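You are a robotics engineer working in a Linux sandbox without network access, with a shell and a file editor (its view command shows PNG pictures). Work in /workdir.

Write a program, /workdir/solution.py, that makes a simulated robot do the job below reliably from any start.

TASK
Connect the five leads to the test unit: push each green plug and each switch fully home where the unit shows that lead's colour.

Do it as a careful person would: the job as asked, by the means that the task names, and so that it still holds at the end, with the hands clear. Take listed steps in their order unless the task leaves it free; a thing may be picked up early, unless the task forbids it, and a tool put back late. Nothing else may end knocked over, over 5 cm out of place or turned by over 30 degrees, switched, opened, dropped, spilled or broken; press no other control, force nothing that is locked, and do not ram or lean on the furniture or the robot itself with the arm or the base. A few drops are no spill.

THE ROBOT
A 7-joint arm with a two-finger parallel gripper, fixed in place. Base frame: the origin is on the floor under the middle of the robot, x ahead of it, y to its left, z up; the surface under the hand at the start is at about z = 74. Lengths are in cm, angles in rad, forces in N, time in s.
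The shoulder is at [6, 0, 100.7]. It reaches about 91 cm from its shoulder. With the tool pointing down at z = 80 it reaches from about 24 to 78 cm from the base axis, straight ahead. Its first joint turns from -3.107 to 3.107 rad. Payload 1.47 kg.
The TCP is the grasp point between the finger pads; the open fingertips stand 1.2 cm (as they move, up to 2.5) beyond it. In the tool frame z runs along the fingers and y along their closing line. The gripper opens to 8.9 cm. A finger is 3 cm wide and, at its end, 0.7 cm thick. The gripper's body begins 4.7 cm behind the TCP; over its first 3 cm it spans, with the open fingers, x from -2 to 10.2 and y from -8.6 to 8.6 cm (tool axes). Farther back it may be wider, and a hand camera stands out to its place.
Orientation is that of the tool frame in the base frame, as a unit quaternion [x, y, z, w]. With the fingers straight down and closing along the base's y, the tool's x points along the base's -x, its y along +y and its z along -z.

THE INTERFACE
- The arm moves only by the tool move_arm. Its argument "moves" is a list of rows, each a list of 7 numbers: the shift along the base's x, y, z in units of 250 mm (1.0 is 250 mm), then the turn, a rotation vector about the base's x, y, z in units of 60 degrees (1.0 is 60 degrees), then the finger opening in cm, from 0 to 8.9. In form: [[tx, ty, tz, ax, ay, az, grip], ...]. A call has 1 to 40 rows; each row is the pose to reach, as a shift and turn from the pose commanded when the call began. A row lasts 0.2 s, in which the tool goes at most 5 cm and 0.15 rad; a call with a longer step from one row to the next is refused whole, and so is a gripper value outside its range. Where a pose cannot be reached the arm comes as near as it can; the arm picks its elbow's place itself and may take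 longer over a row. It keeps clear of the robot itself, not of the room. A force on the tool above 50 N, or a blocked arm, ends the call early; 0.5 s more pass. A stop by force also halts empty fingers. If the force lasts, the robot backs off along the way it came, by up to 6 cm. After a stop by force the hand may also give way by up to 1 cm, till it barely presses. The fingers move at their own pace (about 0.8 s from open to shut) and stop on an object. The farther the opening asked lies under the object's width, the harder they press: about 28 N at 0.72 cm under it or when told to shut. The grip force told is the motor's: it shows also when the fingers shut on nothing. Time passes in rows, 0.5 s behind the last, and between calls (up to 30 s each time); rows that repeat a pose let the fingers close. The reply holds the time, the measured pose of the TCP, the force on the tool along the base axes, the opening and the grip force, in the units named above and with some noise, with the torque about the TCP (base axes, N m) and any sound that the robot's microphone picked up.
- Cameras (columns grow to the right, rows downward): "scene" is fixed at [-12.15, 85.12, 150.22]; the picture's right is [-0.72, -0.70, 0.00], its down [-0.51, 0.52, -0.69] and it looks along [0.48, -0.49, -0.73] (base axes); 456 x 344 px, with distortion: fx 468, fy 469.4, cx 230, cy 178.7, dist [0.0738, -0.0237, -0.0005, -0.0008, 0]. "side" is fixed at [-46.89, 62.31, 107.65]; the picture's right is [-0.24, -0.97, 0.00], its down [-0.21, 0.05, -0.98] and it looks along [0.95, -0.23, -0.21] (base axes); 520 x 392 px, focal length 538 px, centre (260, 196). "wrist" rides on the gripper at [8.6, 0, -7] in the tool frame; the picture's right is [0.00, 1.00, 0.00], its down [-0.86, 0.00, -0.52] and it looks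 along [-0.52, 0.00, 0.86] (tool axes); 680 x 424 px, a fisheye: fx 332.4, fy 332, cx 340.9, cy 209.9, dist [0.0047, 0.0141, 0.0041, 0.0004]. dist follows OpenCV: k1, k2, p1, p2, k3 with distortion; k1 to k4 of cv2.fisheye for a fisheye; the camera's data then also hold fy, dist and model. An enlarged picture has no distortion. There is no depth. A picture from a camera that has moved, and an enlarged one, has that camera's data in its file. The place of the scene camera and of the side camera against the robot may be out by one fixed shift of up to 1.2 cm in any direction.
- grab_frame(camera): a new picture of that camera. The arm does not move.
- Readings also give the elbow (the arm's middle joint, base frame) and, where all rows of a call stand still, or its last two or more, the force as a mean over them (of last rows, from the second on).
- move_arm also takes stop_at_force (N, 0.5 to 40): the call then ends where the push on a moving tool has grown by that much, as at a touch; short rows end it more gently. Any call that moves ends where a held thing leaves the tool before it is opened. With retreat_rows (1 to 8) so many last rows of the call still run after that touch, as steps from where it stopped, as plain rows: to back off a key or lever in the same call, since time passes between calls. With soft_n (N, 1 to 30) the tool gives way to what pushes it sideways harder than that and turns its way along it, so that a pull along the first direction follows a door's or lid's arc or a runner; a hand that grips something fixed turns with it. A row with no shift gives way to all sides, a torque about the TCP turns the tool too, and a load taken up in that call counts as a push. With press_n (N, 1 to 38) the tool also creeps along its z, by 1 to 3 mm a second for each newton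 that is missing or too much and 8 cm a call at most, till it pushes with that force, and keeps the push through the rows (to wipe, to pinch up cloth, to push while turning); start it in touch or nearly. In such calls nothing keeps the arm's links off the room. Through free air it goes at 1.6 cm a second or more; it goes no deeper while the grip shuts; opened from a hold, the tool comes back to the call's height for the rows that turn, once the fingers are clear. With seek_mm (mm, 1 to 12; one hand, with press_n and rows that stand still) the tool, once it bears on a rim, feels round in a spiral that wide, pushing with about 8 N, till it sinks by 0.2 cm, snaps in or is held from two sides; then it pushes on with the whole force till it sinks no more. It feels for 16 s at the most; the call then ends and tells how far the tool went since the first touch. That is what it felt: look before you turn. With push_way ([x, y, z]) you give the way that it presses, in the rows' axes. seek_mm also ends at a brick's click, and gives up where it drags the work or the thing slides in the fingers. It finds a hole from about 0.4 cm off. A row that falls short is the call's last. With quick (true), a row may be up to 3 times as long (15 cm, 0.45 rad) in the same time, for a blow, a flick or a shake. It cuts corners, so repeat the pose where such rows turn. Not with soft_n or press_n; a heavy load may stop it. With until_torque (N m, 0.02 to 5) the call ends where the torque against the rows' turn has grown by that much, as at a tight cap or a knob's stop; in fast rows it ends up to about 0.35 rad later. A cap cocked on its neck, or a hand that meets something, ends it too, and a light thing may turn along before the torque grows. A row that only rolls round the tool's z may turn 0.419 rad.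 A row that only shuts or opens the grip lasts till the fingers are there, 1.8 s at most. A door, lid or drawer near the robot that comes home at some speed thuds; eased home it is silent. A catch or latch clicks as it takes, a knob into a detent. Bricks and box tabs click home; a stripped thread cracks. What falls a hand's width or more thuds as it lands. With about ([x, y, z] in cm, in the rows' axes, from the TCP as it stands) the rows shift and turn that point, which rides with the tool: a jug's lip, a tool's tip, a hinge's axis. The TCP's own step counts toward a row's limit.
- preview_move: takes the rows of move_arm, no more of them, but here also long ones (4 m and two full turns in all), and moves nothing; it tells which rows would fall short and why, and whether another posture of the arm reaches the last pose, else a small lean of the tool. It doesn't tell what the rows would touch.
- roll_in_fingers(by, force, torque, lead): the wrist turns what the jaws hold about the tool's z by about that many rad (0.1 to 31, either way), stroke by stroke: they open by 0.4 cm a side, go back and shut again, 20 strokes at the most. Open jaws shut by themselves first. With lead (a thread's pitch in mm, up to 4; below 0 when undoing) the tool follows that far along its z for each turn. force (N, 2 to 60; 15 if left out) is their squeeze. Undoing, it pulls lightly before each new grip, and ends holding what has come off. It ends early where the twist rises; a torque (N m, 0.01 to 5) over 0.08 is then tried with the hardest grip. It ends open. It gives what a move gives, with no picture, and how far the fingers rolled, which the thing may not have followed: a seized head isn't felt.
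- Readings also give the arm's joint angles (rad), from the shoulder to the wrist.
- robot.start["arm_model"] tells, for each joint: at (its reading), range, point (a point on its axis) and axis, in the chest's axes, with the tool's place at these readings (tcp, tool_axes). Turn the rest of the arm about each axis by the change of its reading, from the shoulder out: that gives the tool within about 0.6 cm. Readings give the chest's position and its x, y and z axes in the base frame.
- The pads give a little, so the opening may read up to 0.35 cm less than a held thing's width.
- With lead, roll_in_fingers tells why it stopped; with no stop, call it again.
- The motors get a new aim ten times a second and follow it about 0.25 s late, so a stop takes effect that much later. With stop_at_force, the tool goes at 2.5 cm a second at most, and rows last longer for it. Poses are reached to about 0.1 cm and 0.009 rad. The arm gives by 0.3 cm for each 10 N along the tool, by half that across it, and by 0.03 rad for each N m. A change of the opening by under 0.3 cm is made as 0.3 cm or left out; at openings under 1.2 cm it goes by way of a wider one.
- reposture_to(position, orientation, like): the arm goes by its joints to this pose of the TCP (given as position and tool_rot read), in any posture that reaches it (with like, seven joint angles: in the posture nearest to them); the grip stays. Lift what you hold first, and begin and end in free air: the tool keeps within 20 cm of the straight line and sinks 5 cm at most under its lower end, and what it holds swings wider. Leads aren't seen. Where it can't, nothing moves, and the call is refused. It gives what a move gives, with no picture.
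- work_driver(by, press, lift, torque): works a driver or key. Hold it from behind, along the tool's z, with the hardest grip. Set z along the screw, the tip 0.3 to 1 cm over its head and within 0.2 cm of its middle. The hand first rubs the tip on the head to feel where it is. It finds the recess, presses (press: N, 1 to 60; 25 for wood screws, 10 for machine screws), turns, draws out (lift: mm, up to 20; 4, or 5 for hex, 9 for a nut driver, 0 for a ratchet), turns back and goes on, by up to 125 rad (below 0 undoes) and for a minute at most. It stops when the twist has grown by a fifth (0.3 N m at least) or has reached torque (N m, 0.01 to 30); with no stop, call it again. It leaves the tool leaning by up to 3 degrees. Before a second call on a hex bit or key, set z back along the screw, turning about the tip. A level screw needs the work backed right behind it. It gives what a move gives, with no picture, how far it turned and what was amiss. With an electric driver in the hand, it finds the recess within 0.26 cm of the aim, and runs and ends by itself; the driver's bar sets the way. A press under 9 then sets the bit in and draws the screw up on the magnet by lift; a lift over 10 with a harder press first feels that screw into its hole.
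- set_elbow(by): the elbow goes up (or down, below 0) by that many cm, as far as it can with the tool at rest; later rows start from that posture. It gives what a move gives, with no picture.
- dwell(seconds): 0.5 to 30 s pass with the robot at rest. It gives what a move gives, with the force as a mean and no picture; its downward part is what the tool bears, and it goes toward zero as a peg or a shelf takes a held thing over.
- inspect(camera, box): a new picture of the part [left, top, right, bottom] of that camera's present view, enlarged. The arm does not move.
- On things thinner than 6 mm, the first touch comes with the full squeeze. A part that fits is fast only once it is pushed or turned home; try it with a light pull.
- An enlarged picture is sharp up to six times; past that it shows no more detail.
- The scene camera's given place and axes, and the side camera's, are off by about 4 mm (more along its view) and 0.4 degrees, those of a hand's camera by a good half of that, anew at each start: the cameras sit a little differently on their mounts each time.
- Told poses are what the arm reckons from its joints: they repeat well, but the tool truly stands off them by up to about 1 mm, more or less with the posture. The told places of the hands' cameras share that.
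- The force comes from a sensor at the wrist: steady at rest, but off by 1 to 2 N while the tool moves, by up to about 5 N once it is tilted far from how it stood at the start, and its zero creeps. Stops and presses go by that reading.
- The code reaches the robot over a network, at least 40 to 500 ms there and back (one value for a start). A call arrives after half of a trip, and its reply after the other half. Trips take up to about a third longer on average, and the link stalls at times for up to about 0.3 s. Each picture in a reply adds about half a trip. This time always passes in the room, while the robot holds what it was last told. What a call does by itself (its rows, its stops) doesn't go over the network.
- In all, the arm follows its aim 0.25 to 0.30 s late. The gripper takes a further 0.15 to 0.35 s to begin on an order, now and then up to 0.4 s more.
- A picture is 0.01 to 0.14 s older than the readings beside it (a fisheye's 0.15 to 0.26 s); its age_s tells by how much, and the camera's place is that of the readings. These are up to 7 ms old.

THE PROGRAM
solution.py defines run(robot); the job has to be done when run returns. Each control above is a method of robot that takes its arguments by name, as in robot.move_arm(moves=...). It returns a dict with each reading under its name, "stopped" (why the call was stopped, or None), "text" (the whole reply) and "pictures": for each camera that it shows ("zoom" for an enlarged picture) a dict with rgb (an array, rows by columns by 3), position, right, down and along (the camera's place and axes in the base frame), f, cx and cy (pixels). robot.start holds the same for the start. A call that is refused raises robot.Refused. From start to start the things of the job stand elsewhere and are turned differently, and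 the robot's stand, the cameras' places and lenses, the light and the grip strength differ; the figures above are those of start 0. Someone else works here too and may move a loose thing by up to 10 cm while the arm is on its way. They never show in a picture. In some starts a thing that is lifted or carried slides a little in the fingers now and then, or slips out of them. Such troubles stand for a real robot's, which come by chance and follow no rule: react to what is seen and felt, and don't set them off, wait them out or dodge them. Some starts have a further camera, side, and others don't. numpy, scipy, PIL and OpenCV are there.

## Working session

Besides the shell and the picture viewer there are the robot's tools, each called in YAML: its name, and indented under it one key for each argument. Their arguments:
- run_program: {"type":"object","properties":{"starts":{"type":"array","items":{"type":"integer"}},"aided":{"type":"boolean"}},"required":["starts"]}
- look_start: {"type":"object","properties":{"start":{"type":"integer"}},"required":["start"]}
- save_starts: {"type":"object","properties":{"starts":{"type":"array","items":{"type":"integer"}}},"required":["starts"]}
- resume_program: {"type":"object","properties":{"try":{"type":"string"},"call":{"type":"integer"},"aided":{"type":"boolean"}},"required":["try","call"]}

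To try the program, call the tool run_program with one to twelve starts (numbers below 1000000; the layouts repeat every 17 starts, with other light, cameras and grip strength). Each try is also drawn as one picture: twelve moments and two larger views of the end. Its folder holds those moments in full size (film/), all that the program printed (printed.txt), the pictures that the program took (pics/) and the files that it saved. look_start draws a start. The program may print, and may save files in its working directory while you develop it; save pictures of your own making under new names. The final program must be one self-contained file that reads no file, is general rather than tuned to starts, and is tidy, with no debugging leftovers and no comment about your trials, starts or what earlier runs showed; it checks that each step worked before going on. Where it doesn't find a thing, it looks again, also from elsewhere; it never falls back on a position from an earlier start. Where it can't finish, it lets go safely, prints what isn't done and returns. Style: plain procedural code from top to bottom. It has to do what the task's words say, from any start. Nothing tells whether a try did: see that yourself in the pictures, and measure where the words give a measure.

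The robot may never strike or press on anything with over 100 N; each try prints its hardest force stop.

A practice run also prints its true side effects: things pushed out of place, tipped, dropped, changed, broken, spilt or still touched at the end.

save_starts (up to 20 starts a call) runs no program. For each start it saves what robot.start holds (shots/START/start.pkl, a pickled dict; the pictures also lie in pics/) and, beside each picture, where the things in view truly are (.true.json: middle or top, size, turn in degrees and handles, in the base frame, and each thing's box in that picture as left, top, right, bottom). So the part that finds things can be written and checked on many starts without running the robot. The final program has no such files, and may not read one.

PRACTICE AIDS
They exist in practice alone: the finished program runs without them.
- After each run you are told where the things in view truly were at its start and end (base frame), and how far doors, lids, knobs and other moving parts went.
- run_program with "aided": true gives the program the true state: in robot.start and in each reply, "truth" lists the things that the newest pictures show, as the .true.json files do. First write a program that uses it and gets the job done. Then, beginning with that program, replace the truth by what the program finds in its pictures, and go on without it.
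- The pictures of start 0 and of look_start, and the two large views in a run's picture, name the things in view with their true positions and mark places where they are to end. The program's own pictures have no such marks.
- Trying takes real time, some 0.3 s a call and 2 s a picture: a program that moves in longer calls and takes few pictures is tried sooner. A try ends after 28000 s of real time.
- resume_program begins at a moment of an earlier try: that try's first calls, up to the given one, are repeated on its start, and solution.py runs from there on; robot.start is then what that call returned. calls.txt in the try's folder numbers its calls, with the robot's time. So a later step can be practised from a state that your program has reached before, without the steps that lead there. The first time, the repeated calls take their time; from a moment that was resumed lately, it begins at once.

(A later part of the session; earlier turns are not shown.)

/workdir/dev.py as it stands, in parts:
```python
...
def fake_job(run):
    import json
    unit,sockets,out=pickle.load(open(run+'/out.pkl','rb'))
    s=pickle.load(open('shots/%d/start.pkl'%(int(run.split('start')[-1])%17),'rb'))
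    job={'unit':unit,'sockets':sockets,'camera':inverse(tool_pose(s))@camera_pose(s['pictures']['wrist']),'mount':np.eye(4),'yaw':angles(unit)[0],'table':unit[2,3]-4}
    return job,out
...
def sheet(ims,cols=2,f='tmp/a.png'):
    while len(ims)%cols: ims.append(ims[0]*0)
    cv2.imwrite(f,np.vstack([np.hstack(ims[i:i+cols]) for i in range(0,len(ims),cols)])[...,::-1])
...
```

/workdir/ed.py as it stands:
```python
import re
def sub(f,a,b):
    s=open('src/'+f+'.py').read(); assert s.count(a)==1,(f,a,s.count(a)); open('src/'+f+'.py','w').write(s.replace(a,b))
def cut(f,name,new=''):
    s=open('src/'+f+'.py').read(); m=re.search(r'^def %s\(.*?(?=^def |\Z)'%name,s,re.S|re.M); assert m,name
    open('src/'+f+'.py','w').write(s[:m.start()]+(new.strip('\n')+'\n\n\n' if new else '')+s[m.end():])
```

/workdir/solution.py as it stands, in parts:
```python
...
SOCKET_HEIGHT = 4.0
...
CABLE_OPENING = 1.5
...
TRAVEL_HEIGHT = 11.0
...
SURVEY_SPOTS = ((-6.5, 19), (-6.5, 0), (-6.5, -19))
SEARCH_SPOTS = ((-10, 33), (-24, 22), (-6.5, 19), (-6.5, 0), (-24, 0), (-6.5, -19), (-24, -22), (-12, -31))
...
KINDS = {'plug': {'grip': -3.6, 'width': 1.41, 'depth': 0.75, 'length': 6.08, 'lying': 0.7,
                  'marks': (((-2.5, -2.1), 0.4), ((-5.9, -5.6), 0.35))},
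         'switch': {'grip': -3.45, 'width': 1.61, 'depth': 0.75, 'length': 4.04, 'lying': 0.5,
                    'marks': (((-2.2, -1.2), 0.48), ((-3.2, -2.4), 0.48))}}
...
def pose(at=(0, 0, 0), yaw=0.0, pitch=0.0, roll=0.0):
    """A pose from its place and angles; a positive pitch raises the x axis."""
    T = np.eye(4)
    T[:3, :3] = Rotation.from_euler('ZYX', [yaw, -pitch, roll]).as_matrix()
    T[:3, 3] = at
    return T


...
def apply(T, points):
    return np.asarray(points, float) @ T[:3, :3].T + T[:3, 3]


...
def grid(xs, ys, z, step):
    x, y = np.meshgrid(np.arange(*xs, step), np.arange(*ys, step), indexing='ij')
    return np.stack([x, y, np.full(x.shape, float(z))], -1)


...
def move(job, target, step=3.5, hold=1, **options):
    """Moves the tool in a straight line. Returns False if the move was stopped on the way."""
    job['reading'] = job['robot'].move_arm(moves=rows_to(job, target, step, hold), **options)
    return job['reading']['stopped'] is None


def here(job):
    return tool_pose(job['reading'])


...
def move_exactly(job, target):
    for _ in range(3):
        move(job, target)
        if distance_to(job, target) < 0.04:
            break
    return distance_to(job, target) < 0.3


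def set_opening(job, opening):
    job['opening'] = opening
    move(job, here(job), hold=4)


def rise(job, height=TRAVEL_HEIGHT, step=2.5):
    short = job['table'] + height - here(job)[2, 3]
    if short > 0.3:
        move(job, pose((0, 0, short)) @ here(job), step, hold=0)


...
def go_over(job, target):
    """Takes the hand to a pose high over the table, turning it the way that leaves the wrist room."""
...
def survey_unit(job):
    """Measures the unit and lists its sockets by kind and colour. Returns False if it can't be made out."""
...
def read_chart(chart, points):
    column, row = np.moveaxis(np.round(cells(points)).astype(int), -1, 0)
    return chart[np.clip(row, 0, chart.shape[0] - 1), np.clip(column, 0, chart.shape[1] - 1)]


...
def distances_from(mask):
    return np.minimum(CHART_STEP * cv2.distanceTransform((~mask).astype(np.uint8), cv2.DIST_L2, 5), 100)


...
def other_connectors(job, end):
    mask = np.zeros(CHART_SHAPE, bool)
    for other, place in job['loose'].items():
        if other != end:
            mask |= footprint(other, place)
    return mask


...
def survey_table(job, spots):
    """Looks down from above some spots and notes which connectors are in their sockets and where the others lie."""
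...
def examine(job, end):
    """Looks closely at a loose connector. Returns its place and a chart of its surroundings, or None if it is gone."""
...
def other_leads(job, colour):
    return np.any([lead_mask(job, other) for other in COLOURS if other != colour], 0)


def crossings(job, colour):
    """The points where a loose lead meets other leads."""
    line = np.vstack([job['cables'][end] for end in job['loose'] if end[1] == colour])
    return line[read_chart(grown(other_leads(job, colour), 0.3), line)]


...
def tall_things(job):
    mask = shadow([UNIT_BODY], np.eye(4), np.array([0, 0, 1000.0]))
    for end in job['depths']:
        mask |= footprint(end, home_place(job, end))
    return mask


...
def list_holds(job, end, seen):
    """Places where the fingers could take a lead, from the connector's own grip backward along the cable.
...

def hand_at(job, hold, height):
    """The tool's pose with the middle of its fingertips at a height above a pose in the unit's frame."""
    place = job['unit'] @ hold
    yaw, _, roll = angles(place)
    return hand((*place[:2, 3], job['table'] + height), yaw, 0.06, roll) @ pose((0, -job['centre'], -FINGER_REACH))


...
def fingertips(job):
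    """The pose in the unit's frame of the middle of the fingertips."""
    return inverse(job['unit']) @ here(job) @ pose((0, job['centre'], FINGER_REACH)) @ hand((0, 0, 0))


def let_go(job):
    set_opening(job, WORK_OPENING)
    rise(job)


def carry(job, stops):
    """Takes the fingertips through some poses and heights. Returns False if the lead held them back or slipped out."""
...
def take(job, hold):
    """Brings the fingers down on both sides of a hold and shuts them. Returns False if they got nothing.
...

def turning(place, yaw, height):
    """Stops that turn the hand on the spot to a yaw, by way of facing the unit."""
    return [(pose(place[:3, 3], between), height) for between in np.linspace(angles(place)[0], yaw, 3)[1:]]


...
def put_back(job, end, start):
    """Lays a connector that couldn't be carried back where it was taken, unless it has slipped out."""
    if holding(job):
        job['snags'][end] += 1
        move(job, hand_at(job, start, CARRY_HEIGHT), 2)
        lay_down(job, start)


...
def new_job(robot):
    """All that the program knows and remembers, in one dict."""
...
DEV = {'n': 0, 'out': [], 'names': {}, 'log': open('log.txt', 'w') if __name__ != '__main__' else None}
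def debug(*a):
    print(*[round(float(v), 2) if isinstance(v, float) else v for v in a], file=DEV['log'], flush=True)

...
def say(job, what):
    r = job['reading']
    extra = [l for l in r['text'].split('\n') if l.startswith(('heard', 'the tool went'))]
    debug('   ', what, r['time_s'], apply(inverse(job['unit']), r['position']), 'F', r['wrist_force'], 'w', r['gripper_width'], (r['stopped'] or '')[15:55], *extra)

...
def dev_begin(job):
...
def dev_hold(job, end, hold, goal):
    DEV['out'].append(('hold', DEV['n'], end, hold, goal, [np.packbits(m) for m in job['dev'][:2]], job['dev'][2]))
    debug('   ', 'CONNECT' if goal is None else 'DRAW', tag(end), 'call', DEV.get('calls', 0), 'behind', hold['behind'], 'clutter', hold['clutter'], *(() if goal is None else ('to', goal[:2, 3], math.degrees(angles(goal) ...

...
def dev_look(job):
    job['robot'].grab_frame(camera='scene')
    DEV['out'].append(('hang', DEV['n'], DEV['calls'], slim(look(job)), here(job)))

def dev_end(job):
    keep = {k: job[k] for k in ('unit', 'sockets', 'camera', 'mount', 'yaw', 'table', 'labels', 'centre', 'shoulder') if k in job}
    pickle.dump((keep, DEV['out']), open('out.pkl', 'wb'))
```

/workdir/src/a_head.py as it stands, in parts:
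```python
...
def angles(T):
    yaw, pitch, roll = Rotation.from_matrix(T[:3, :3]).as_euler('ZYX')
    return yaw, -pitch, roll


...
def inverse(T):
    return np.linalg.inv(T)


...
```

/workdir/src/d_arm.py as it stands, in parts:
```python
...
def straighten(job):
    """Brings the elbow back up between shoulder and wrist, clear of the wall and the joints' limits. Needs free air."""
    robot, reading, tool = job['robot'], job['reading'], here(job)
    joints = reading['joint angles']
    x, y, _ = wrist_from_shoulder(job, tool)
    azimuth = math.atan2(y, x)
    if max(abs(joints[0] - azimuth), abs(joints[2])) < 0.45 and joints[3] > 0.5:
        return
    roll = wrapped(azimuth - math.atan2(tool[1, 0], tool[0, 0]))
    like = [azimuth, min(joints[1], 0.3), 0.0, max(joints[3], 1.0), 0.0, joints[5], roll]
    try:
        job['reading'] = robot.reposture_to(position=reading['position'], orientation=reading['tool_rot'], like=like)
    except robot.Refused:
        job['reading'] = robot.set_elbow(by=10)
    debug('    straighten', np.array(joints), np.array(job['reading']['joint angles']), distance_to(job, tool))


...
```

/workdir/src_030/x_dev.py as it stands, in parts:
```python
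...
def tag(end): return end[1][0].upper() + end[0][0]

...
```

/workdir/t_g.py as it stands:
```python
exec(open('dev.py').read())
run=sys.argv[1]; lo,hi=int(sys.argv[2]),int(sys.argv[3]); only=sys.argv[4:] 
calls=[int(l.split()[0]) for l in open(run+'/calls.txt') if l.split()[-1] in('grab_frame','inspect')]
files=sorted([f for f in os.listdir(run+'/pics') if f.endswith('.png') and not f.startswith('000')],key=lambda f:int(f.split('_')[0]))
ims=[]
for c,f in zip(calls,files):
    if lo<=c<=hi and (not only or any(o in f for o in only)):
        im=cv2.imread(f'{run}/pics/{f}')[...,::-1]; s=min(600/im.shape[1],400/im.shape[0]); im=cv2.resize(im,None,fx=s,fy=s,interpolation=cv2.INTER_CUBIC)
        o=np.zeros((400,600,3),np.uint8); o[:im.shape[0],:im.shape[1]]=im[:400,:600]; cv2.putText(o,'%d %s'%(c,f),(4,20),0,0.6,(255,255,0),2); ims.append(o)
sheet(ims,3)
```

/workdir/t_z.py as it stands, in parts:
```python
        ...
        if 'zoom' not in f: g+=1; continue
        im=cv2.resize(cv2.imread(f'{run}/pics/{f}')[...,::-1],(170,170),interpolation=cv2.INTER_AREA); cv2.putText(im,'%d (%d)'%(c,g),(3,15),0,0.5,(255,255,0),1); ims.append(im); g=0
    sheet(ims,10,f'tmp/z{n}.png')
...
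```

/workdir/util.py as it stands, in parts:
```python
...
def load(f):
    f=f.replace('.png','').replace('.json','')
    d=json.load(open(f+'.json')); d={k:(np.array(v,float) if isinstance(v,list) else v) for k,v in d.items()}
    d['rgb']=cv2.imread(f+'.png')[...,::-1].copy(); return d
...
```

```bash
cd /workdir && cat > t_y.py <<'E'
exec(open('dev.py').read())
# enlarged pictures of a dev run with the estimates: t_y.py RUN tags
run=sys.argv[1]; job,out=pickle.load(open(run+'/out.pkl','rb'))
z=sorted([f for f in os.listdir(run+'/pics') if 'zoom' in f and f.endswith('png')],key=lambda f:int(f.split('_')[0]))
import json
P=[np.array(json.load(open(f'{run}/pics/{f[:-4]}.json'))['position']) for f in z]
ims=[];k=0
for o in out:
    if o[0]!='close': continue
    v=o[4]; raw=v['pose']@inverse(job['mount'])
    while np.linalg.norm(P[k]-raw[:3,3])>0.05: k+=1
    f=z[k]; k+=1
    a=np.degrees(angles(o[5]))
    if abs(a[2])<20: continue
    im=cv2.resize(cv2.imread(f'{run}/pics/{f}')[...,::-1],(240,240),interpolation=cv2.INTER_AREA)
    cv2.putText(im,'#%d %s %s r%.0f'%(o[1],f[:4],tag(o[2]),a[2]),(3,15),0,0.55,(255,255,0),1); ims.append(im)
sheet(ims,6)
E
python3 t_y.py runs/032_start129; wc -l runs/032_start129/calls.txt; cat src/c_model.py | sed -n '/^def connector_model/,/^def /p'
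```

```text
1444 runs/032_start129/calls.txt
def connector_model(kind, colour, sleeve='steel'):
    if kind == 'plug':
        parts = [block('green', (-0.9, 0), 1.012, 0.919, 0.074),
                 block('green', (-1.892, -0.798), 1.2, 1.4, 0.046),
                 rod(colour, (-2.7, 0.38), (-1.75, 0.425)),
                 rod(sleeve, (-5.536, 0.62), (-5.466, 0.686), (-2.758, 0.686), (-2.688, 0.62)),
                 rod(colour, (-6.076, 0.259), (-5.35, 0.466))]
        for side in (-1, 1):
            screw = (-1.343, side * 0.26)
            parts += [block('hole', (-0.01, 0.005), 0.261, 0.327, at=(side * 0.262, -0.055)),
                      decal('hole', 0.195 * circle(10) + screw, 0.712),
                      decal('white', 0.137 * circle(10) + screw, 0.716)]
    else:
        parts = [block('black', (-0.9, -0.063), 2.056, 0.659, 0.051),
                 block('metal', (-0.2, 0), 1.729, 0.41),
                 block(colour, (-1.534, -0.828), 2.394, 0.984, 0.078),
                 block(colour, (-3.416, -1.1), 1.589, 0.963, 0.158),
                 rod(colour, (-4.035, 0.259), (-3.25, 0.466))]
        parts += [decal('hole', 0.119 * circle(10) + (-0.611, side * 0.479), 0.335) for side in (-1, 1)]
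    tail = -KINDS[kind]['length']
    return parts + [rod(None, (tail - 2, 0.22), (tail, 0.22))]


def finger_model(opening):
```

View /workdir/tmp/a.png

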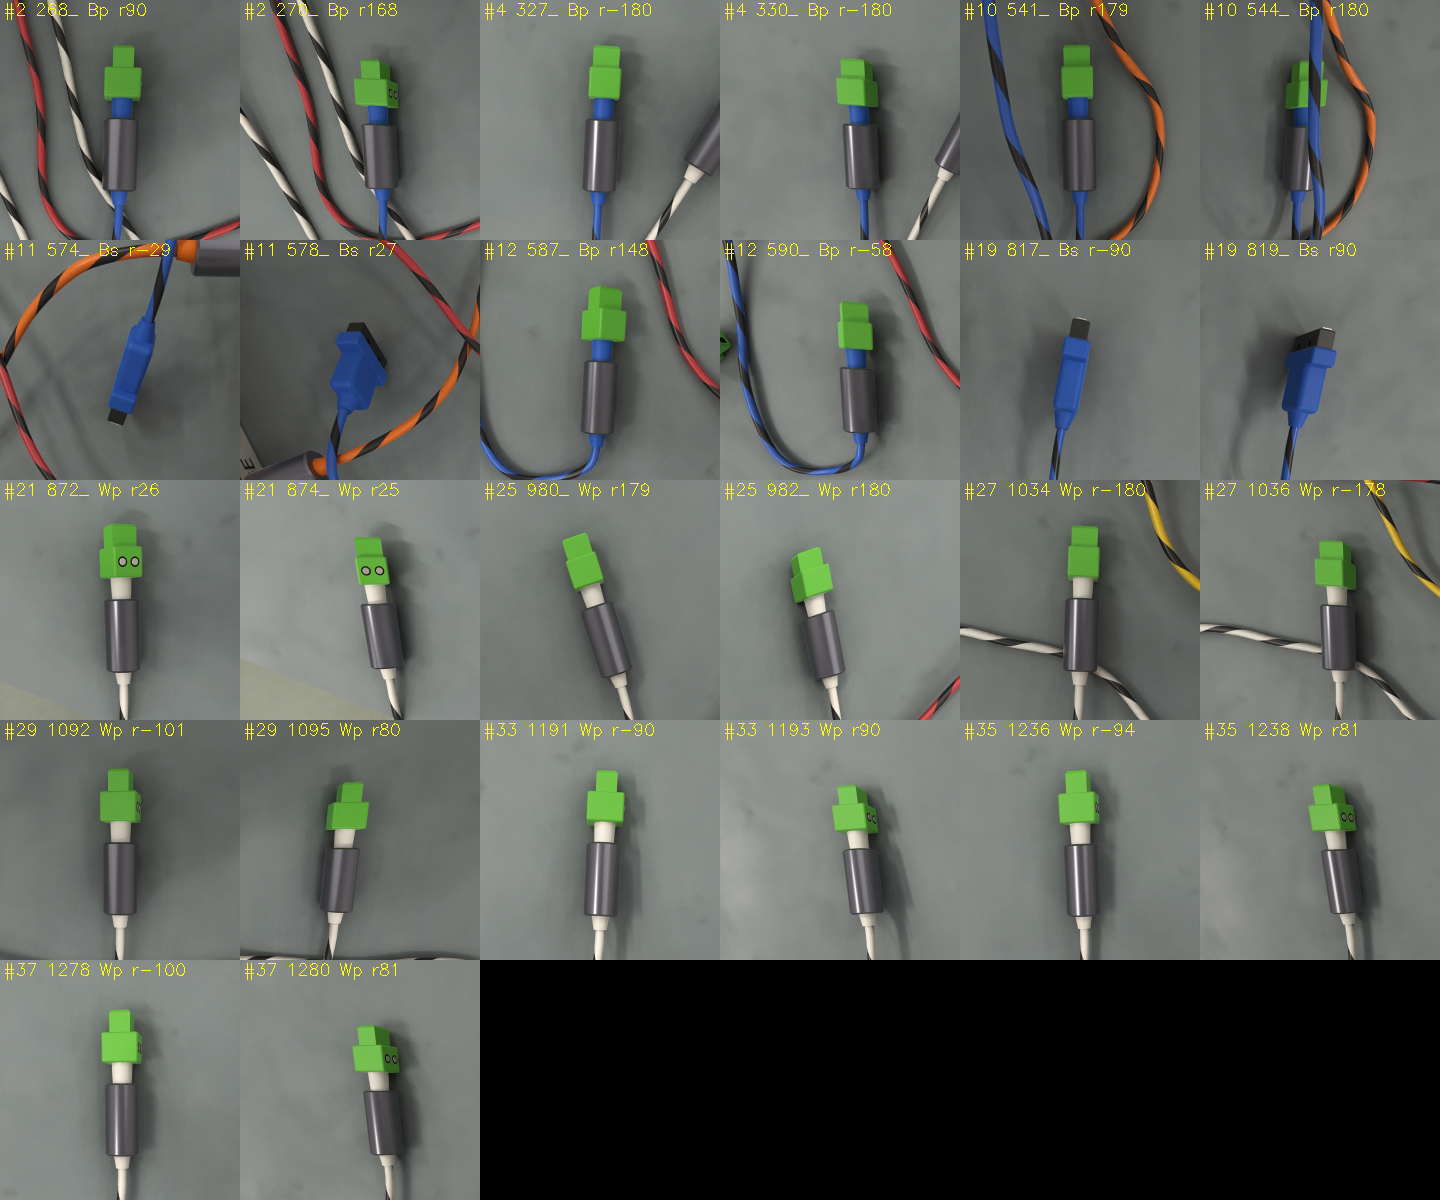

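```bash
cd /workdir && cat build.sh && sed -n '/^def finger_model/,/^def /p' src/c_model.py && cat > fix7.py <<'E'
from ed import *
sub('i_act', '''def turning(place, yaw, height):''', '''def roll_upright(job, place):
    """Rolls a plug toward upright by a quarter turn at the most, like a pencil, under the shut fingertips."""
    yaw, _, roll = angles(place)
    stroke = KINDS['plug']['width'] * np.clip(roll, -1.6, 1.6)
    spot = pose(apply(place, (-5.8, 0, 0)), yaw) @ pose((0, -stroke / 4, 0))
    debug('    ROLL', roll, 'call', DEV.get('calls', 0))
    job['opening'] = 0.0
    go_over(job, hand_at(job, spot, TRAVEL_HEIGHT + 2))
    move(job, hand_at(job, spot, 7.5))
    if move(job, hand_at(job, spot, 2.6), 0.5, stop_at_force=5) and move_exactly(job, hand_at(job, spot, 2.6)):
        if not move(job, hand_at(job, spot, 0.9), 0.08, stop_at_force=2.5):
            say(job, 'on top')  # dev
            move(job, pose(stroke * (job['unit'] @ spot)[:3, 1]) @ here(job), 0.15, stop_at_force=12)
            say(job, 'rolled')  # dev
    rise(job, step=0.6)


def turning(place, yaw, height):''')
E
python3 fix7.py && ./build.sh && cat >> solution.py <<'E'


def run(robot):
    job = new_job(robot)
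    dev_begin(job)
    survey_unit(job)
    survey_table(job, SURVEY_SPOTS)
    plugs = [e for e in job['loose'] if e[0] == 'plug' and not len(crossings(job, e[1]))]
    for end, wanted in zip(plugs[:2], ((1.57, 0, -1.57, 3.14, 0, 0), (-1.57, 0, 1.57, -3.14, 0, 0))):
        for w in wanted + (None,):
            seen = examine(job, end)
            if seen is None: break
            job['loose'][end] = seen['place']
            if w is None: break
            debug('  want', w)
            roll_upright(job, seen['place'] @ pose(roll=-w))
    dev_end(job)
E
```

```text
#!/bin/bash
cd /workdir/src
for f in a_head b_pics c_model d_arm e_unit f_chart g_find h_plan i_act x_dev "$@"; do sed -e :a -e '/^\n*$/{$d;N;ba' -e '}' $f.py; echo; echo; done > ../solution.py
cd ..; python3 -m py_compile solution.py
def finger_model(opening):
    parts = []
    for side in (-1, 1):
        inner = 0.03 + side * opening / 2
        parts += [block('black', (-1.5, 1.5), 0.632, 1.6, at=(inner + side * 0.499, 0.347)),
                  block('black', (-1.385, 1.385), 0.183, 1.6, at=(inner + side * 0.092, 0.282)),
                  block(None, (-1.55, 1.55), 0.9, 3.0, at=(inner + side * 0.41, -1.95))]
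    return parts


def label_model(colours, places):
```

run_program:
  starts: [6]
  aided: false

```text
start 6: the program ran to its end; ended at 283 s after 158 calls; force stops 0; side effects: none; picture: runs/033_start6/film.png
truly, at the start (base frame, cm): white test lead middle [31.7, 23.2, 74.3]; white lead plug middle [44.1, 24.2, 74.7], turned -97.0 degrees; white lead switch middle [44.5, 19.1, 74.5], turned -97.0 degrees; red test lead middle [37.2, 14.1, 74.3]; red lead plug middle [49.5, 12.4, 74.7], turned -110.0 degrees; red lead switch middle [48.8, 7.3, 74.5], turned -110.0 degrees; orange test lead middle [33.5, 1.9, 74.3]; orange lead plug middle [45.9, 2.5, 74.7], turned -99.0 degrees; orange lead switch middle [46.2, -2.6, 74.5], turned -99.0 degrees; blue test lead middle [34.4, -14.5, 74.3]; blue lead plug middle [45.3, -8.4, 74.7], turned -73.0 degrees; blue lead switch middle [47.8, -12.9, 74.5], turned -73.0 degrees; yellow test lead middle [34.7, -24.5, 74.3]; yellow lead plug middle [46.9, -21.6, 74.7], turned -89.0 degrees; yellow lead switch middle [48.0, -26.6, 74.5], turned -89.0 degrees
truly, at the end (base frame, cm): white test lead middle [31.7, 23.2, 74.3]; white lead plug middle [44.1, 24.2, 74.7], turned -97.0 degrees; white lead switch middle [44.5, 19.1, 74.5], turned -97.0 degrees; red test lead middle [37.3, 14.1, 74.3]; red lead plug middle [49.7, 12.3, 74.7], turned -110.0 degrees; red lead switch middle [48.8, 7.3, 74.5], turned -110.0 degrees; orange test lead middle [33.5, 1.9, 74.3]; orange lead plug middle [45.9, 2.5, 74.7], turned -99.0 degrees; orange lead switch middle [46.2, -2.6, 74.5], turned -99.0 degrees; blue test lead middle [34.5, -14.5, 74.3]; blue lead plug middle [45.4, -8.3, 74.7],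 turned -72.0 degrees; blue lead switch middle [47.8, -12.9, 74.5], turned -73.0 degrees; yellow test lead middle [34.7, -24.5, 74.3]; yellow lead plug middle [46.9, -21.6, 74.7], turned -89.0 degrees; yellow lead switch middle [48.0, -26.6, 74.5], turned -89.0 degrees
```

```bash
cd /workdir && sed 's/  */ /g' runs/033_start6/log.txt | grep -v "seat\|loose\|straighten" | cut -c1-140
```

```text
unit [56.21 -1.11 78.05] -0.03 0.99 ['red', 'blue', 'yellow', 'white', 'orange', 'blue', 'red', 'white', 'yellow', 'orange'] 1.0 [ 0.1 -0.06
#1 call 13 t 19 in: | lost: []
 Rp score 0.98 share 1.0 [-7.13 13.46 -3.32] [-20.04 0.06 0.24]
 want 1.57
 ROLL -1.57 call 16
 on top 39.9 [-9.12 14.84 -0.24] F [-0.2, 0.0, 0.5] w 0.0 21: the force on the tool changed by as 
 rolled 43.7 [-9.91 12.7 -0.25] F [0.0, 0.0, 0.2] w 0.0 
 Rp score 1.0 share 1.0 [-7.06 13.35 -3.32] [-20.18 0.09 0.25]
 want 0
 ROLL 0.0 call 26
 on top 63.0 [-9.25 14.11 -0.21] F [0.1, 0.2, 0.5] w 0.0 20: the force on the tool changed by as 
 rolled 64.0 [-9.25 14.11 -0.21] F [0.2, 0.1, 0.5] w 0.0 
 Rp score 0.98 share 1.0 [-7.08 13.36 -3.33] [-20.16 0.06 0.24]
 want -1.57
 ROLL 1.57 call 38
 on top 81.8 [-9.43 13.65 -0.28] F [0.1, -0.1, 0.0] w 0.0 22: the force on the tool changed by as 
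 rolled 85.6 [-8.75 15.68 -0.28] F [0.0, -0.1, 0.0] w 0.0 
 Rp score 0.97 share 1.0 [-6.98 13.48 -3.32] [-19.87 -0. 0.33]
 want 3.14
 ROLL -3.13 call 49
 on top 104.3 [-9. 14.82 -0.23] F [-0.1, 0.0, 0.5] w 0.0 21: the force on the tool changed by as 
 rolled 108.3 [-9.81 12.72 -0.25] F [0.2, -0.1, 0.1] w 0.0 
 Rp score 0.99 share 1.0 [-6.97 13.4 -3.31] [-19.89 0.08 0.23]
 want 0
 ROLL 0.0 call 61
 on top 125.8 [-9.18 14.21 -0.22] F [0.2, -0.2, 0.5] w 0.0 19: the force on the tool changed by as 
 rolled 126.9 [-9.18 14.21 -0.22] F [0.3, 0.0, 0.4] w 0.0 
 Rp score 0.99 share 1.0 [-6.97 13.41 -3.32] [-19.95 0.04 0.21]
 want 0
 ROLL 0.0 call 72
 on top 145.7 [-9.16 14.21 -0.22] F [0.1, -0.1, 0.8] w 0.0 22: the force on the tool changed by as 
 rolled 146.7 [-9.15 14.22 -0.22] F [-0.1, 0.1, 0.5] w 0.0 
 Rp score 0.99 share 1.0 [-6.96 13.41 -3.33] [-19.98 0.09 0.25]
 Bp score 0.98 share 0.98 [-11.32 -7.68 -3.33] [17.29 0.23 0.23]
 want -1.57
 ROLL 1.57 call 88
 on top 170.8 [-13.38 -8.9 -0.32] F [-0.1, 0.1, -0.1] w 0.0 23: the force on the tool changed by as 
 rolled 174.6 [-14.06 -6.79 -0.26] F [-0.1, 0.0, 0.4] w 0.0 
 Bp score 0.98 share 0.98 [-11.38 -7.52 -3.32] [18.99 0.16 0.68]
 want 0
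 ROLL 0.01 call 100
 on top 194.0 [-13.63 -8.28 -0.23] F [-0.3, 0.0, 1.1] w 0.0 22: the force on the tool changed by as 
 rolled 195.1 [-13.65 -8.27 -0.23] F [0.1, -0.1, 0.2] w 0.0 
 Bp score 0.93 share 0.98 [-11.4 -7.48 -3.33] [18.95 0.23 0.32]
 want 1.57
 ROLL -1.56 call 112
 on top 213.6 [-13.83 -7.74 -0.22] F [-0.2, 0.0, 0.1] w 0.0 20: the force on the tool changed by as 
 rolled 217.4 [-13.11 -9.84 -0.25] F [0.1, -0.1, -0.1] w 0.0 
 Bp score 0.96 share 0.98 [-11.27 -7.5 -3.33] [18.4 0.19 0.22]
 want -3.14
 ROLL -3.14 call 124
 on top 234.4 [-13.67 -7.69 -0.22] F [0.3, 0.0, 0.3] w 0.0 19: the force on the tool changed by as 
 rolled 238.4 [-12.95 -9.81 -0.21] F [-0.1, 0.2, 0.0] w 0.0 
 Bp score 0.97 share 0.98 [-11.27 -7.51 -3.32] [18.31 0.15 0.17]
 want 0
 ROLL 0.0 call 134
 on top 257.6 [-13.58 -8.31 -0.26] F [-0.4, 0.0, 0.5] w 0.0 22: the force on the tool changed by as 
 rolled 258.6 [-13.56 -8.31 -0.25] F [-0.4, 0.0, 0.2] w 0.0 
 Bp score 0.95 share 0.98 [-11.21 -7.51 -3.29] [18.1 0.15 0.13]
 want 0
 ROLL 0.0 call 146
 on top 277.0 [-13.4 -8.27 -0.22] F [0.2, 0.0, 0.1] w 0.0 20: the force on the tool changed by as 
 rolled 278.0 [-13.4 -8.27 -0.21] F [-0.2, -0.1, -0.1] w 0.0 
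 Bp score 0.94 share 0.98 [-11.2 -7.49 -3.32] [18.06 0.24 0.34]
```

```bash
cd /workdir && cp solution.py tmp/probe.py && python3 - <<'E'
from ed import *
a="            move(job, pose(stroke * (job['unit'] @ spot)[:3, 1]) @ here(job), 0.15, stop_at_force=12)\n"
b="            move(job, here(job), hold=5, press_n=4)\n            say(job, 'pressed')  # dev\n            move(job, pose(stroke * (job['unit'] @ spot)[:3, 1]) @ here(job), 0.15, press_n=4)\n"
sub('i_act',a,b)
s=open('solution.py').read(); assert a in s; open('solution.py','w').write(s.replace(a,b))
E
```

```text
(no output)
```

run_program:
  starts: [6]
  aided: false

```text
start 6: the program ran to its end; ended at 298 s after 165 calls; force stops 0; side effects: none; picture: runs/034_start6/film.png
truly, at the start (base frame, cm): white test lead middle [31.7, 23.2, 74.3]; white lead plug middle [44.1, 24.2, 74.7], turned -97.0 degrees; white lead switch middle [44.5, 19.1, 74.5], turned -97.0 degrees; red test lead middle [37.2, 14.1, 74.3]; red lead plug middle [49.5, 12.4, 74.7], turned -110.0 degrees; red lead switch middle [48.8, 7.3, 74.5], turned -110.0 degrees; orange test lead middle [33.5, 1.9, 74.3]; orange lead plug middle [45.9, 2.5, 74.7], turned -99.0 degrees; orange lead switch middle [46.2, -2.6, 74.5], turned -99.0 degrees; blue test lead middle [34.4, -14.5, 74.3]; blue lead plug middle [45.3, -8.4, 74.7], turned -73.0 degrees; blue lead switch middle [47.8, -12.9, 74.5], turned -73.0 degrees; yellow test lead middle [34.7, -24.5, 74.3]; yellow lead plug middle [46.9, -21.6, 74.7], turned -89.0 degrees; yellow lead switch middle [48.0, -26.6, 74.5], turned -89.0 degrees
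truly, at the end (base frame, cm): white test lead middle [31.7, 23.2, 74.3]; white lead plug middle [44.1, 24.2, 74.7], turned -97.0 degrees; white lead switch middle [44.5, 19.1, 74.5], turned -97.0 degrees; red test lead middle [37.1, 9.5, 74.3]; red lead plug middle [49.1, 6.0, 74.7], turned -114.0 degrees; red lead switch middle [48.5, 3.3, 74.5], turned -107.0 degrees; orange test lead middle [33.6, 2.3, 74.3]; orange lead plug middle [45.9, 2.3, 74.7], turned -106.0 degrees; orange lead switch middle [46.5, -0.2, 74.5], turned -88.0 degrees; blue test lead middle [34.1, -13.8, 74.3]; blue lead plug middle [43.9, -5.4, 74.7], turned -65.0 degrees; blue lead switch middle [47.8, -12.9, 74.5], turned -73.0 degrees; yellow test lead middle [34.7, -24.5, 74.3]; yellow lead plug middle [46.9, -21.6, 74.7], turned -89.0 degrees; yellow lead switch middle [48.0, -26.6, 74.5], turned -89.0 degrees
```

```bash
cd /workdir && sed 's/  */ /g' runs/034_start6/log.txt | grep -v "seat\|loose\|straighten\|on top" | cut -c1-100
```

```text
unit [56.23 -1.12 78.05] -0.02 0.99 ['red', 'blue', 'yellow', 'white', 'orange', 'blue', 'red', 'whi
#1 call 13 t 19 in: | lost: []
 Rp score 0.98 share 1.0 [-7.15 13.46 -3.33] [-20.07 0.08 0.17]
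 want 1.57
 ROLL -1.57 call 16
 pressed 43.2 [-9.15 14.8 -0.23] F [-0.8, 0.3, 4.4] w 0.0 
 rolled 47.1 [-9.91 12.71 -0.27] F [0.1, -0.2, 3.5] w 0.0 
 Rp score 0.98 share 1.0 [-7.13 13.42 -3.32] [-18.57 0.05 0.49]
 want 0
 ROLL 0.01 call 29
 pressed 65.4 [-9.29 14.2 -0.27] F [0.2, 0.1, 3.7] w 0.0 
 rolled 66.4 [-9.29 14.2 -0.27] F [0.2, 0.2, 3.6] w 0.0 
 Rp score 0.96 share 1.0 [-7.18 13.45 -3.33] [-18.58 0.03 0.19]
 want -1.57
 ROLL 1.57 call 40
 pressed 86.1 [-9.54 13.68 -0.29] F [-0.3, -0.6, 4.0] w 0.0 
 rolled 89.9 [-8.81 15.73 -0.24] F [0.0, -0.5, 4.2] w 0.0 
 Rp score 0.99 share 1.0 [-7.31 13.27 -3.33] [-21.51 0. 0.73]
 want 3.14
 ROLL -3.13 call 52
 pressed 110.4 [-9.22 14.77 -0.23] F [0.4, 0.3, 3.5] w 0.0 
 rolled 114.4 [-10.06 12.58 -0.32] F [0.1, -0.1, 3.3] w 0.0 
 Rp score 0.99 share 0.99 [-7.6 7.05 -3.32] [-23.55 -0.12 0.78]
 want 0
 ROLL 0.01 call 65
 pressed 132.8 [-9.68 8.06 -0.25] F [-0.8, 0.2, 3.8] w 0.0 
 rolled 133.8 [-9.68 8.06 -0.25] F [-0.7, 0.1, 3.7] w 0.0 
 Rp score 1.0 share 1.0 [-7.61 7.05 -3.32] [-24.15 0.11 0.12]
 want 0
 ROLL 0.0 call 76
 pressed 154.5 [-9.69 8.03 -0.27] F [-0.5, 0.5, 4.3] w 0.0 
 rolled 155.5 [-9.69 8.04 -0.27] F [-0.5, 0.6, 4.2] w 0.0 
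 Rp score 1.0 share 1.0 [-7.65 7.11 -3.32] [-24.35 0.05 0.2 ]
 Bp score 0.94 share 0.98 [-11.33 -7.62 -3.32] [17.28 0.17 0.26]
 want -1.57
 ROLL 1.57 call 93
 pressed 180.6 [-13.33 -8.82 -1.03] F [-0.2, 0.2, 0.1] w 0.0 
 rolled 184.4 [-13.87 -6.8 -1.07] F [-0.4, -1.4, 4.2] w 0.0 
 Bp score 0.98 share 0.96 [-12.15 -4.85 -3.3 ] [17.16 0.22 -0.05]
 want 0
 ROLL -0.0 call 106
 pressed 203.2 [-14.3 -5.58 -0.26] F [-1.0, -0.2, 4.0] w 0.0 
 rolled 204.3 [-14.34 -5.62 -0.25] F [0.2, 0.1, 2.5] w 0.0 
 Bp score 0.99 share 0.98 [-12.16 -4.89 -3.33] [19.51 0.41 0.25]
 want 1.57
 ROLL -1.57 call 117
 pressed 222.8 [-14.51 -5.2 -0.23] F [-1.5, -0.5, 4.9] w 0.0 
 rolled 226.6 [-13.75 -7.28 -0.28] F [0.2, -0.6, 3.9] w 0.0 
 Bp score 1.0 share 0.98 [-12.5 -4.88 -3.28] [23.07 0.39 0.67]
 want -3.14
 ROLL -3.13 call 128
 pressed 247.0 [-14.72 -5.32 -0.24] F [0.0, -0.4, 4.1] w 0.0 
 rolled 251.0 [-13.81 -7.36 -0.33] F [0.4, -0.3, 2.6] w 0.0 
 Bp score 0.97 share 0.98 [-12.63 -4.69 -3.29] [26.26 0.18 0.68]
 want 0
 ROLL 0.01 call 141
 pressed 269.8 [-14.66 -5.7 -0.25] F [-1.2, -0.4, 4.2] w 0.0 
 rolled 270.9 [-14.66 -5.7 -0.25] F [-1.2, -0.4, 4.3] w 0.0 
 Bp score 0.97 share 0.98 [-12.69 -4.62 -3.29] [25.53 0.25 0.23]
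 want 0
 ROLL 0.0 call 152
 pressed 291.5 [-14.71 -5.64 -0.27] F [-1.3, -0.3, 4.6] w 0.0 
 rolled 292.5 [-14.72 -5.63 -0.27] F [-1.3, -0.2, 4.5] w 0.0 
 Bp score 0.98 share 0.98 [-12.64 -4.64 -3.31] [25.25 0.23 0.22]
```

```bash
cd /workdir && cat > fix8.py <<'E'
from ed import *
cut('i_act', 'roll_upright', '''
def turn_plug(job, end, holds, roll):
    """Takes a plug that isn't upright by the cable behind it, and lays it down with the hand leaning far over."""
    hold = min(holds, key=lambda hold: hold['clutter'] + 0.05 * abs(hold['behind'] - 8.6))
    spot = choose_turning_place(job, end, hold)
    dev_hold(job, end, hold, spot)  # dev
    if not take(job, hold):
        job['failed holds'][end] += [hold['pose'][:2, 3]] * 2
        let_go(job)
        return
    ahead, lean = pose((4, 0, 0)), pose(roll=-math.copysign(DEV['lean'], roll))
    if not carry(job, [(hold['pose'], 7), (spot @ ahead, 7), (spot @ ahead @ lean, 7)]):
        put_back(job, end, hold['pose'])
        return
    dev_look(job)  # dev
    move(job, hand_at(job, spot @ lean, DEV['low']), 0.2, stop_at_force=3)
    say(job, 'leaning')  # dev
    dev_look(job)  # dev
    set_opening(job, CABLE_OPENING)
    move(job, here(job) @ pose((0, 0, -5)), 0.6)
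    rise(job)
''')
sub('h_plan', '''def hand_at(job, hold, height):''', '''def choose_turning_place(job, end, hold):
    """A clear place to lay a plug down from a hold on its cable, facing the unit, with room for the hand to lean."""
    room = distances_from(tall_things(job) | other_connectors(job, end))
    room_from_cables = distances_from(other_leads(job, end[1]))
    spots = grid((-27, -21), (-10, 22), -SOCKET_HEIGHT, 1)
    bodies = spots[:, None] + np.outer(hold['behind'] - np.arange(0, 10, 2), (1, 0, 0))
    score = read_chart(room, bodies).min(1).clip(0, 7) + read_chart(room_from_cables, bodies[:, :3]).min(1).clip(0, 2)
    return pose(spots[np.argmax(score - 0.1 * np.linalg.norm(spots - hold['pose'][:3, 3], axis=1))])


def hand_at(job, hold, height):''')
E
python3 fix8.py && sed -n '/^def grid/,/^def /p' src/*.py && cat > tmp/probe_tail.py <<'E'


def run(robot):
    job = new_job(robot)
    dev_begin(job)
    survey_unit(job)
    survey_table(job, SURVEY_SPOTS)
    end = ('plug', 'yellow')
    DEV['lean'], DEV['low'] = 1.15, 1.8
    for w in (1, 0, -1, 0, 1, 1, 0, 0, None):
        survey_table(job, SURVEY_SPOTS)
        if end not in job['loose']: survey_table(job, SEARCH_SPOTS)
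        seen = examine(job, end)
        if seen is None or w is None: break
        job['loose'][end] = seen['place']
        debug('  want', w)
        turn_plug(job, end, list_holds(job, end, seen), -w or angles(seen['place'])[2])
    dev_end(job)
E
./build.sh && cat tmp/probe_tail.py >> solution.py
```

```text
def grid(xs, ys, z, step):
    x, y = np.meshgrid(np.arange(*xs, step), np.arange(*ys, step), indexing='ij')
    return np.stack([x, y, np.full(x.shape, float(z))], -1)


def features(rgb):
```

run_program:
  starts: [6]
  aided: false

```text
start 6: the program crashed; ended at 39 s after 23 calls; force stops 0; side effects: none; picture: runs/035_start6/film.png
truly, at the start (base frame, cm): white test lead middle [31.7, 23.2, 74.3]; white lead plug middle [44.1, 24.2, 74.7], turned -97.0 degrees; white lead switch middle [44.5, 19.1, 74.5], turned -97.0 degrees; red test lead middle [37.2, 14.1, 74.3]; red lead plug middle [49.5, 12.4, 74.7], turned -110.0 degrees; red lead switch middle [48.8, 7.3, 74.5], turned -110.0 degrees; orange test lead middle [33.5, 1.9, 74.3]; orange lead plug middle [45.9, 2.5, 74.7], turned -99.0 degrees; orange lead switch middle [46.2, -2.6, 74.5], turned -99.0 degrees; blue test lead middle [34.4, -14.5, 74.3]; blue lead plug middle [45.3, -8.4, 74.7], turned -73.0 degrees; blue lead switch middle [47.8, -12.9, 74.5], turned -73.0 degrees; yellow test lead middle [34.7, -24.5, 74.3]; yellow lead plug middle [46.9, -21.6, 74.7], turned -89.0 degrees; yellow lead switch middle [48.0, -26.6, 74.5], turned -89.0 degrees
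truly, at the end (base frame, cm): white test lead middle [31.7, 23.2, 74.3]; white lead plug middle [44.1, 24.2, 74.7], turned -97.0 degrees; white lead switch middle [44.5, 19.1, 74.5], turned -97.0 degrees; red test lead middle [37.2, 14.1, 74.3]; red lead plug middle [49.5, 12.4, 74.7], turned -110.0 degrees; red lead switch middle [48.8, 7.3, 74.5], turned -110.0 degrees; orange test lead middle [33.5, 1.9, 74.3]; orange lead plug middle [45.9, 2.5, 74.7], turned -99.0 degrees; orange lead switch middle [46.2, -2.6, 74.5], turned -99.0 degrees; blue test lead middle [34.4, -14.5, 74.3]; blue lead plug middle [45.3, -8.4, 74.7], turned -73.0 degrees; blue lead switch middle [47.8, -12.9, 74.5], turned -73.0 degrees; yellow test lead middle [34.7, -24.5, 74.3]; yellow lead plug middle [46.9, -21.6, 74.7], turned -89.0 degrees; yellow lead switch middle [48.0, -26.6, 74.5], turned -89.0 degrees
Traceback (most recent call last):
  File "solution.py", line 1626, in run
    turn_plug(job, end, list_holds(job, end, seen), -w or angles(seen['place'])[2])
    ~~~~~~~~~^^^^^^^^^^^^^^^^^^^^^^^^^^^^^^^^^^^^^^^^^^^^^^^^^^^^^^^^^^^^^^^^^^^^^^
  File "solution.py", line 1265, in turn_plug
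    spot = choose_turning_place(job, end, hold)
  File "solution.py", line 1120, in choose_turning_place
    bodies = spots[:, None] + np.outer(hold['behind'] - np.arange(0, 10, 2), (1, 0, 0))
             ~~~~~~~~~~~~~~~^~~~~~~~~~~~~~~~~~~~~~~~~~~~~~~~~~~~~~~~~~~~~~~~~~~~~~~~~~~
ValueError: operands could not be broadcast together with shapes (6,1,32,3) (5,3)
```

```bash
cd /workdir && sed 's/  */ /g' runs/035_start6/log.txt | grep -v "seat\|loose\|straighten\|^ down\|^ touch\|^#" | cut -c1-120
```

```text
unit [56.22 -1.12 78.05] -0.02 0.99 ['red', 'blue', 'yellow', 'white', 'orange', 'blue', 'red', 'white', 'yellow', 'oran
 Yp score 1.0 share 1.0 [ -9.82 -20.74 -3.3 ] [1.25 0.11 0.1 ]
 want 1
```

```bash
cd /workdir && python3 - <<'E'
from ed import *
sub('h_plan', "spots = grid((-27, -21), (-10, 22), -SOCKET_HEIGHT, 1)", "spots = grid((-27, -21), (-10, 22), -SOCKET_HEIGHT, 1).reshape(-1, 3)")
E
./build.sh && cat tmp/probe_tail.py >> solution.py
```

```text
(no output)
```

run_program:
  starts: [6]
  aided: false

```text
start 6: the program ran to its end; ended at 490 s after 266 calls; force stops 0; side effects: pair yellow is still touched; picture: runs/036_start6/film.png
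truly, at the start (base frame, cm): white test lead middle [31.7, 23.2, 74.3]; white lead plug middle [44.1, 24.2, 74.7], turned -97.0 degrees; white lead switch middle [44.5, 19.1, 74.5], turned -97.0 degrees; red test lead middle [37.2, 14.1, 74.3]; red lead plug middle [49.5, 12.4, 74.7], turned -110.0 degrees; red lead switch middle [48.8, 7.3, 74.5], turned -110.0 degrees; orange test lead middle [33.5, 1.9, 74.3]; orange lead plug middle [45.9, 2.5, 74.7], turned -99.0 degrees; orange lead switch middle [46.2, -2.6, 74.5], turned -99.0 degrees; blue test lead middle [34.4, -14.5, 74.3]; blue lead plug middle [45.3, -8.4, 74.7], turned -73.0 degrees; blue lead switch middle [47.8, -12.9, 74.5], turned -73.0 degrees; yellow test lead middle [34.7, -24.5, 74.3]; yellow lead plug middle [46.9, -21.6, 74.7], turned -89.0 degrees; yellow lead switch middle [48.0, -26.6, 74.5], turned -89.0 degrees
truly, at the end (base frame, cm): white test lead middle [31.7, 23.2, 74.3]; white lead plug middle [44.1, 24.2, 74.7], turned -97.0 degrees; white lead switch middle [44.5, 19.1, 74.5], turned -97.0 degrees; red test lead middle [37.2, 14.1, 74.3]; red lead plug middle [49.5, 12.4, 74.7], turned -110.0 degrees; red lead switch middle [48.8, 7.3, 74.5], turned -110.0 degrees; orange test lead middle [32.4, 4.9, 74.3]; orange lead plug middle [44.8, 3.0, 74.7], turned -109.0 degrees; orange lead switch middle [44.5, 0.8, 74.5], turned -93.0 degrees; blue test lead middle [34.4, -14.5, 74.3]; blue lead plug middle [45.3, -8.4, 74.7], turned -73.0 degrees; blue lead switch middle [47.8, -12.9, 74.5], turned -73.0 degrees; yellow test lead middle [25.4, -11.6, 74.4]; yellow lead plug middle [35.0, -1.8, 74.7], turned -65.0 degrees; yellow lead switch middle [39.1, -18.9, 74.5],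 turned -117.0 degrees
```

```bash
cd /workdir && sed 's/  */ /g' runs/036_start6/log.txt | grep -v "seat\|loose\|straighten\|^ down\|^ touch\|^#" | cut -c1-120
```

```text
unit [56.21 -1.12 78.06] -0.03 0.99 ['red', 'blue', 'yellow', 'white', 'orange', 'blue', 'red', 'white', 'yellow', 'oran
 Yp score 1.0 share 0.99 [ -9.82 -20.71 -3.33] [1.24 0.11 0.12]
 want 1
 DRAW Yp call 23 behind 8.6 clutter 0.0 to [-27. -3.] 0.0
 grip 53.4 [-14.93 -20.81 -1.48] F [-0.1, 0.3, 0.0] w 0.29 
 leaning 75.5 [-26.82 -5.35 -0.77] F [-0.8, 0.3, 0.2] w 0.29 33: the force on the tool changed by as 
 Yp score 1.0 share 1.0 [-19.71 -2.11 -3.22] [31.56 2.76 20.17]
 want 0
 DRAW Yp call 53 behind 8.6 clutter 0.0 to [-27. -3.] 0.0
 grip 116.2 [-24.11 -4.73 -1.48] F [-0.1, 0.4, 0.1] w 0.23 
 leaning 131.2 [-26.88 -0.67 -0.76] F [0.7, -0.3, 1.4] w 0.23 33: the force on the tool changed by as 
 Yp score 0.98 share 0.98 [-21.49 -1.19 -3.33] [27.22 -0.06 0.14]
 want -1
 DRAW Yp call 84 behind 8.6 clutter 0.0 to [-27. -2.] 0.0
 grip 169.5 [-26.07 -3.56 -1.47] F [0.0, 0.2, 0.0] w 0.29 
 leaning 184.9 [-26.78 0.41 -0.74] F [0.6, 0.2, 2.1] w 0.29 34: the force on the tool changed by as 
 Yp score 1.0 share 0.98 [-21.5 0.37 -3.28] [35.7 -0.12 0.7 ]
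 want 0
 DRAW Yp call 113 behind 8.6 clutter 0.0 to [-27. -2.] 0.0
 grip 225.6 [-25.73 -2.53 -1.43] F [0.0, 0.0, 0.0] w 0.23 
 leaning 240.6 [-26.79 0.3 -0.8 ] F [0.6, -0.2, 0.4] w 0.23 33: the force on the tool changed by as 
 Yp score 1.0 share 0.98 [-20.89 -0.03 -3.33] [28.31 0.04 0.62]
 want 1
 DRAW Yp call 144 behind 8.6 clutter 0.0 to [-27. -2.] 0.0
 grip 278.7 [-25.46 -2.46 -1.45] F [0.0, 0.1, -0.1] w 0.23 
 leaning 293.7 [-26.83 -4.21 -0.77] F [-0.3, -0.1, -0.7] w 0.23 33: the force on the tool changed by as 
 Yp score 0.99 share 0.99 [-12.4 -2.17 -3.34] [10.57 0.07 0.69]
 want 1
 DRAW Yp call 172 behind 8.6 clutter 0.0 to [-27. -2.] 0.0
 grip 332.4 [-17.49 -3.1 -1.46] F [0.1, 0.0, -0.2] w 0.23 
 leaning 348.8 [-26.74 -4.32 -0.74] F [-0.5, 0.1, 0.1] w 0.23 33: the force on the tool changed by as 
 Yp score 0.99 share 1.0 [-19.38 -4.91 -3.3 ] [16.84 0.08 0.79]
 want 0
 DRAW Yp call 204 behind 8.6 clutter 0.0 to [-27. -2.] 0.0
 grip 392.3 [-24.34 -6.3 -1.45] F [-0.1, 0.0, 0.0] w 0.23 
 leaning 408.1 [-26.87 0.25 -0.75] F [0.4, -0.2, 0.9] w 0.23 33: the force on the tool changed by as 
 Yp score 0.98 share 0.98 [-21.81 0.66 -3.31] [25.59 0.08 0.73]
 want 0
 DRAW Yp call 235 behind 8.6 clutter 0.0 to [-27. -1.] 0.0
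 grip 449.3 [-26.47 -1.53 -1.45] F [-0.1, 0.2, -0.2] w 0.23 
 leaning 464.5 [-26.75 1.31 -0.77] F [0.8, 0.4, 1.3] w 0.23 32: the force on the tool changed by as 
 Yp score 1.0 share 0.98 [-21.52 -1.09 -3.32] [24.84 -0.18 0.07]
```

```bash
cd /workdir; cp solution.py tmp/probe.py; cp solution_030.txt solution.py; python3 t_g.py runs/036_start6 30 75 scene wrist; ls runs/036_start6/pics | grep png | head -30 | tr '\n' ' '; python3 - <<'E'
import cv2,glob,numpy as np,os
fs=sorted(glob.glob('/workdir/runs/036_start6/pics/*scene.png'),key=lambda f:int(os.path.basename(f).split('_')[0]))[1:]
ws=sorted(glob.glob('/workdir/runs/036_start6/pics/*wrist.png'),key=lambda f:int(os.path.basename(f).split('_')[0]))
ims=[]
for f in fs[:2]+fs[4:6]+fs[8:10]:
    n=int(os.path.basename(f).split('_')[0]); w=[x for x in ws if int(os.path.basename(x).split('_')[0])>n][0]
    a=cv2.imread(f); b=cv2.imread(w)[60:404,170:510]
    ims.append(np.hstack([a,b]))
cv2.imwrite('/workdir/tmp/a.png',np.vstack([np.hstack(ims[i:i+2]) for i in range(0,6,2)]))
E
```

```text
000_scene.png 000_side.png 000_wrist.png 006_wrist.png 007_wrist.png 010_wrist.png 012_wrist.png 016_wrist.png 019_wrist.png 021_wrist.png 025_wrist.png 028_wrist.png 029_zoom.png 045_scene.png 046_wrist.png 049_scene.png 050_wrist.png 056_wrist.png 059_wrist.png 062_wrist.png 066_wrist.png 067_zoom.png 083_scene.png 084_wrist.png 087_scene.png 088_wrist.png 095_wrist.png 097_wrist.png 101_wrist.png 103_wrist.png 
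```

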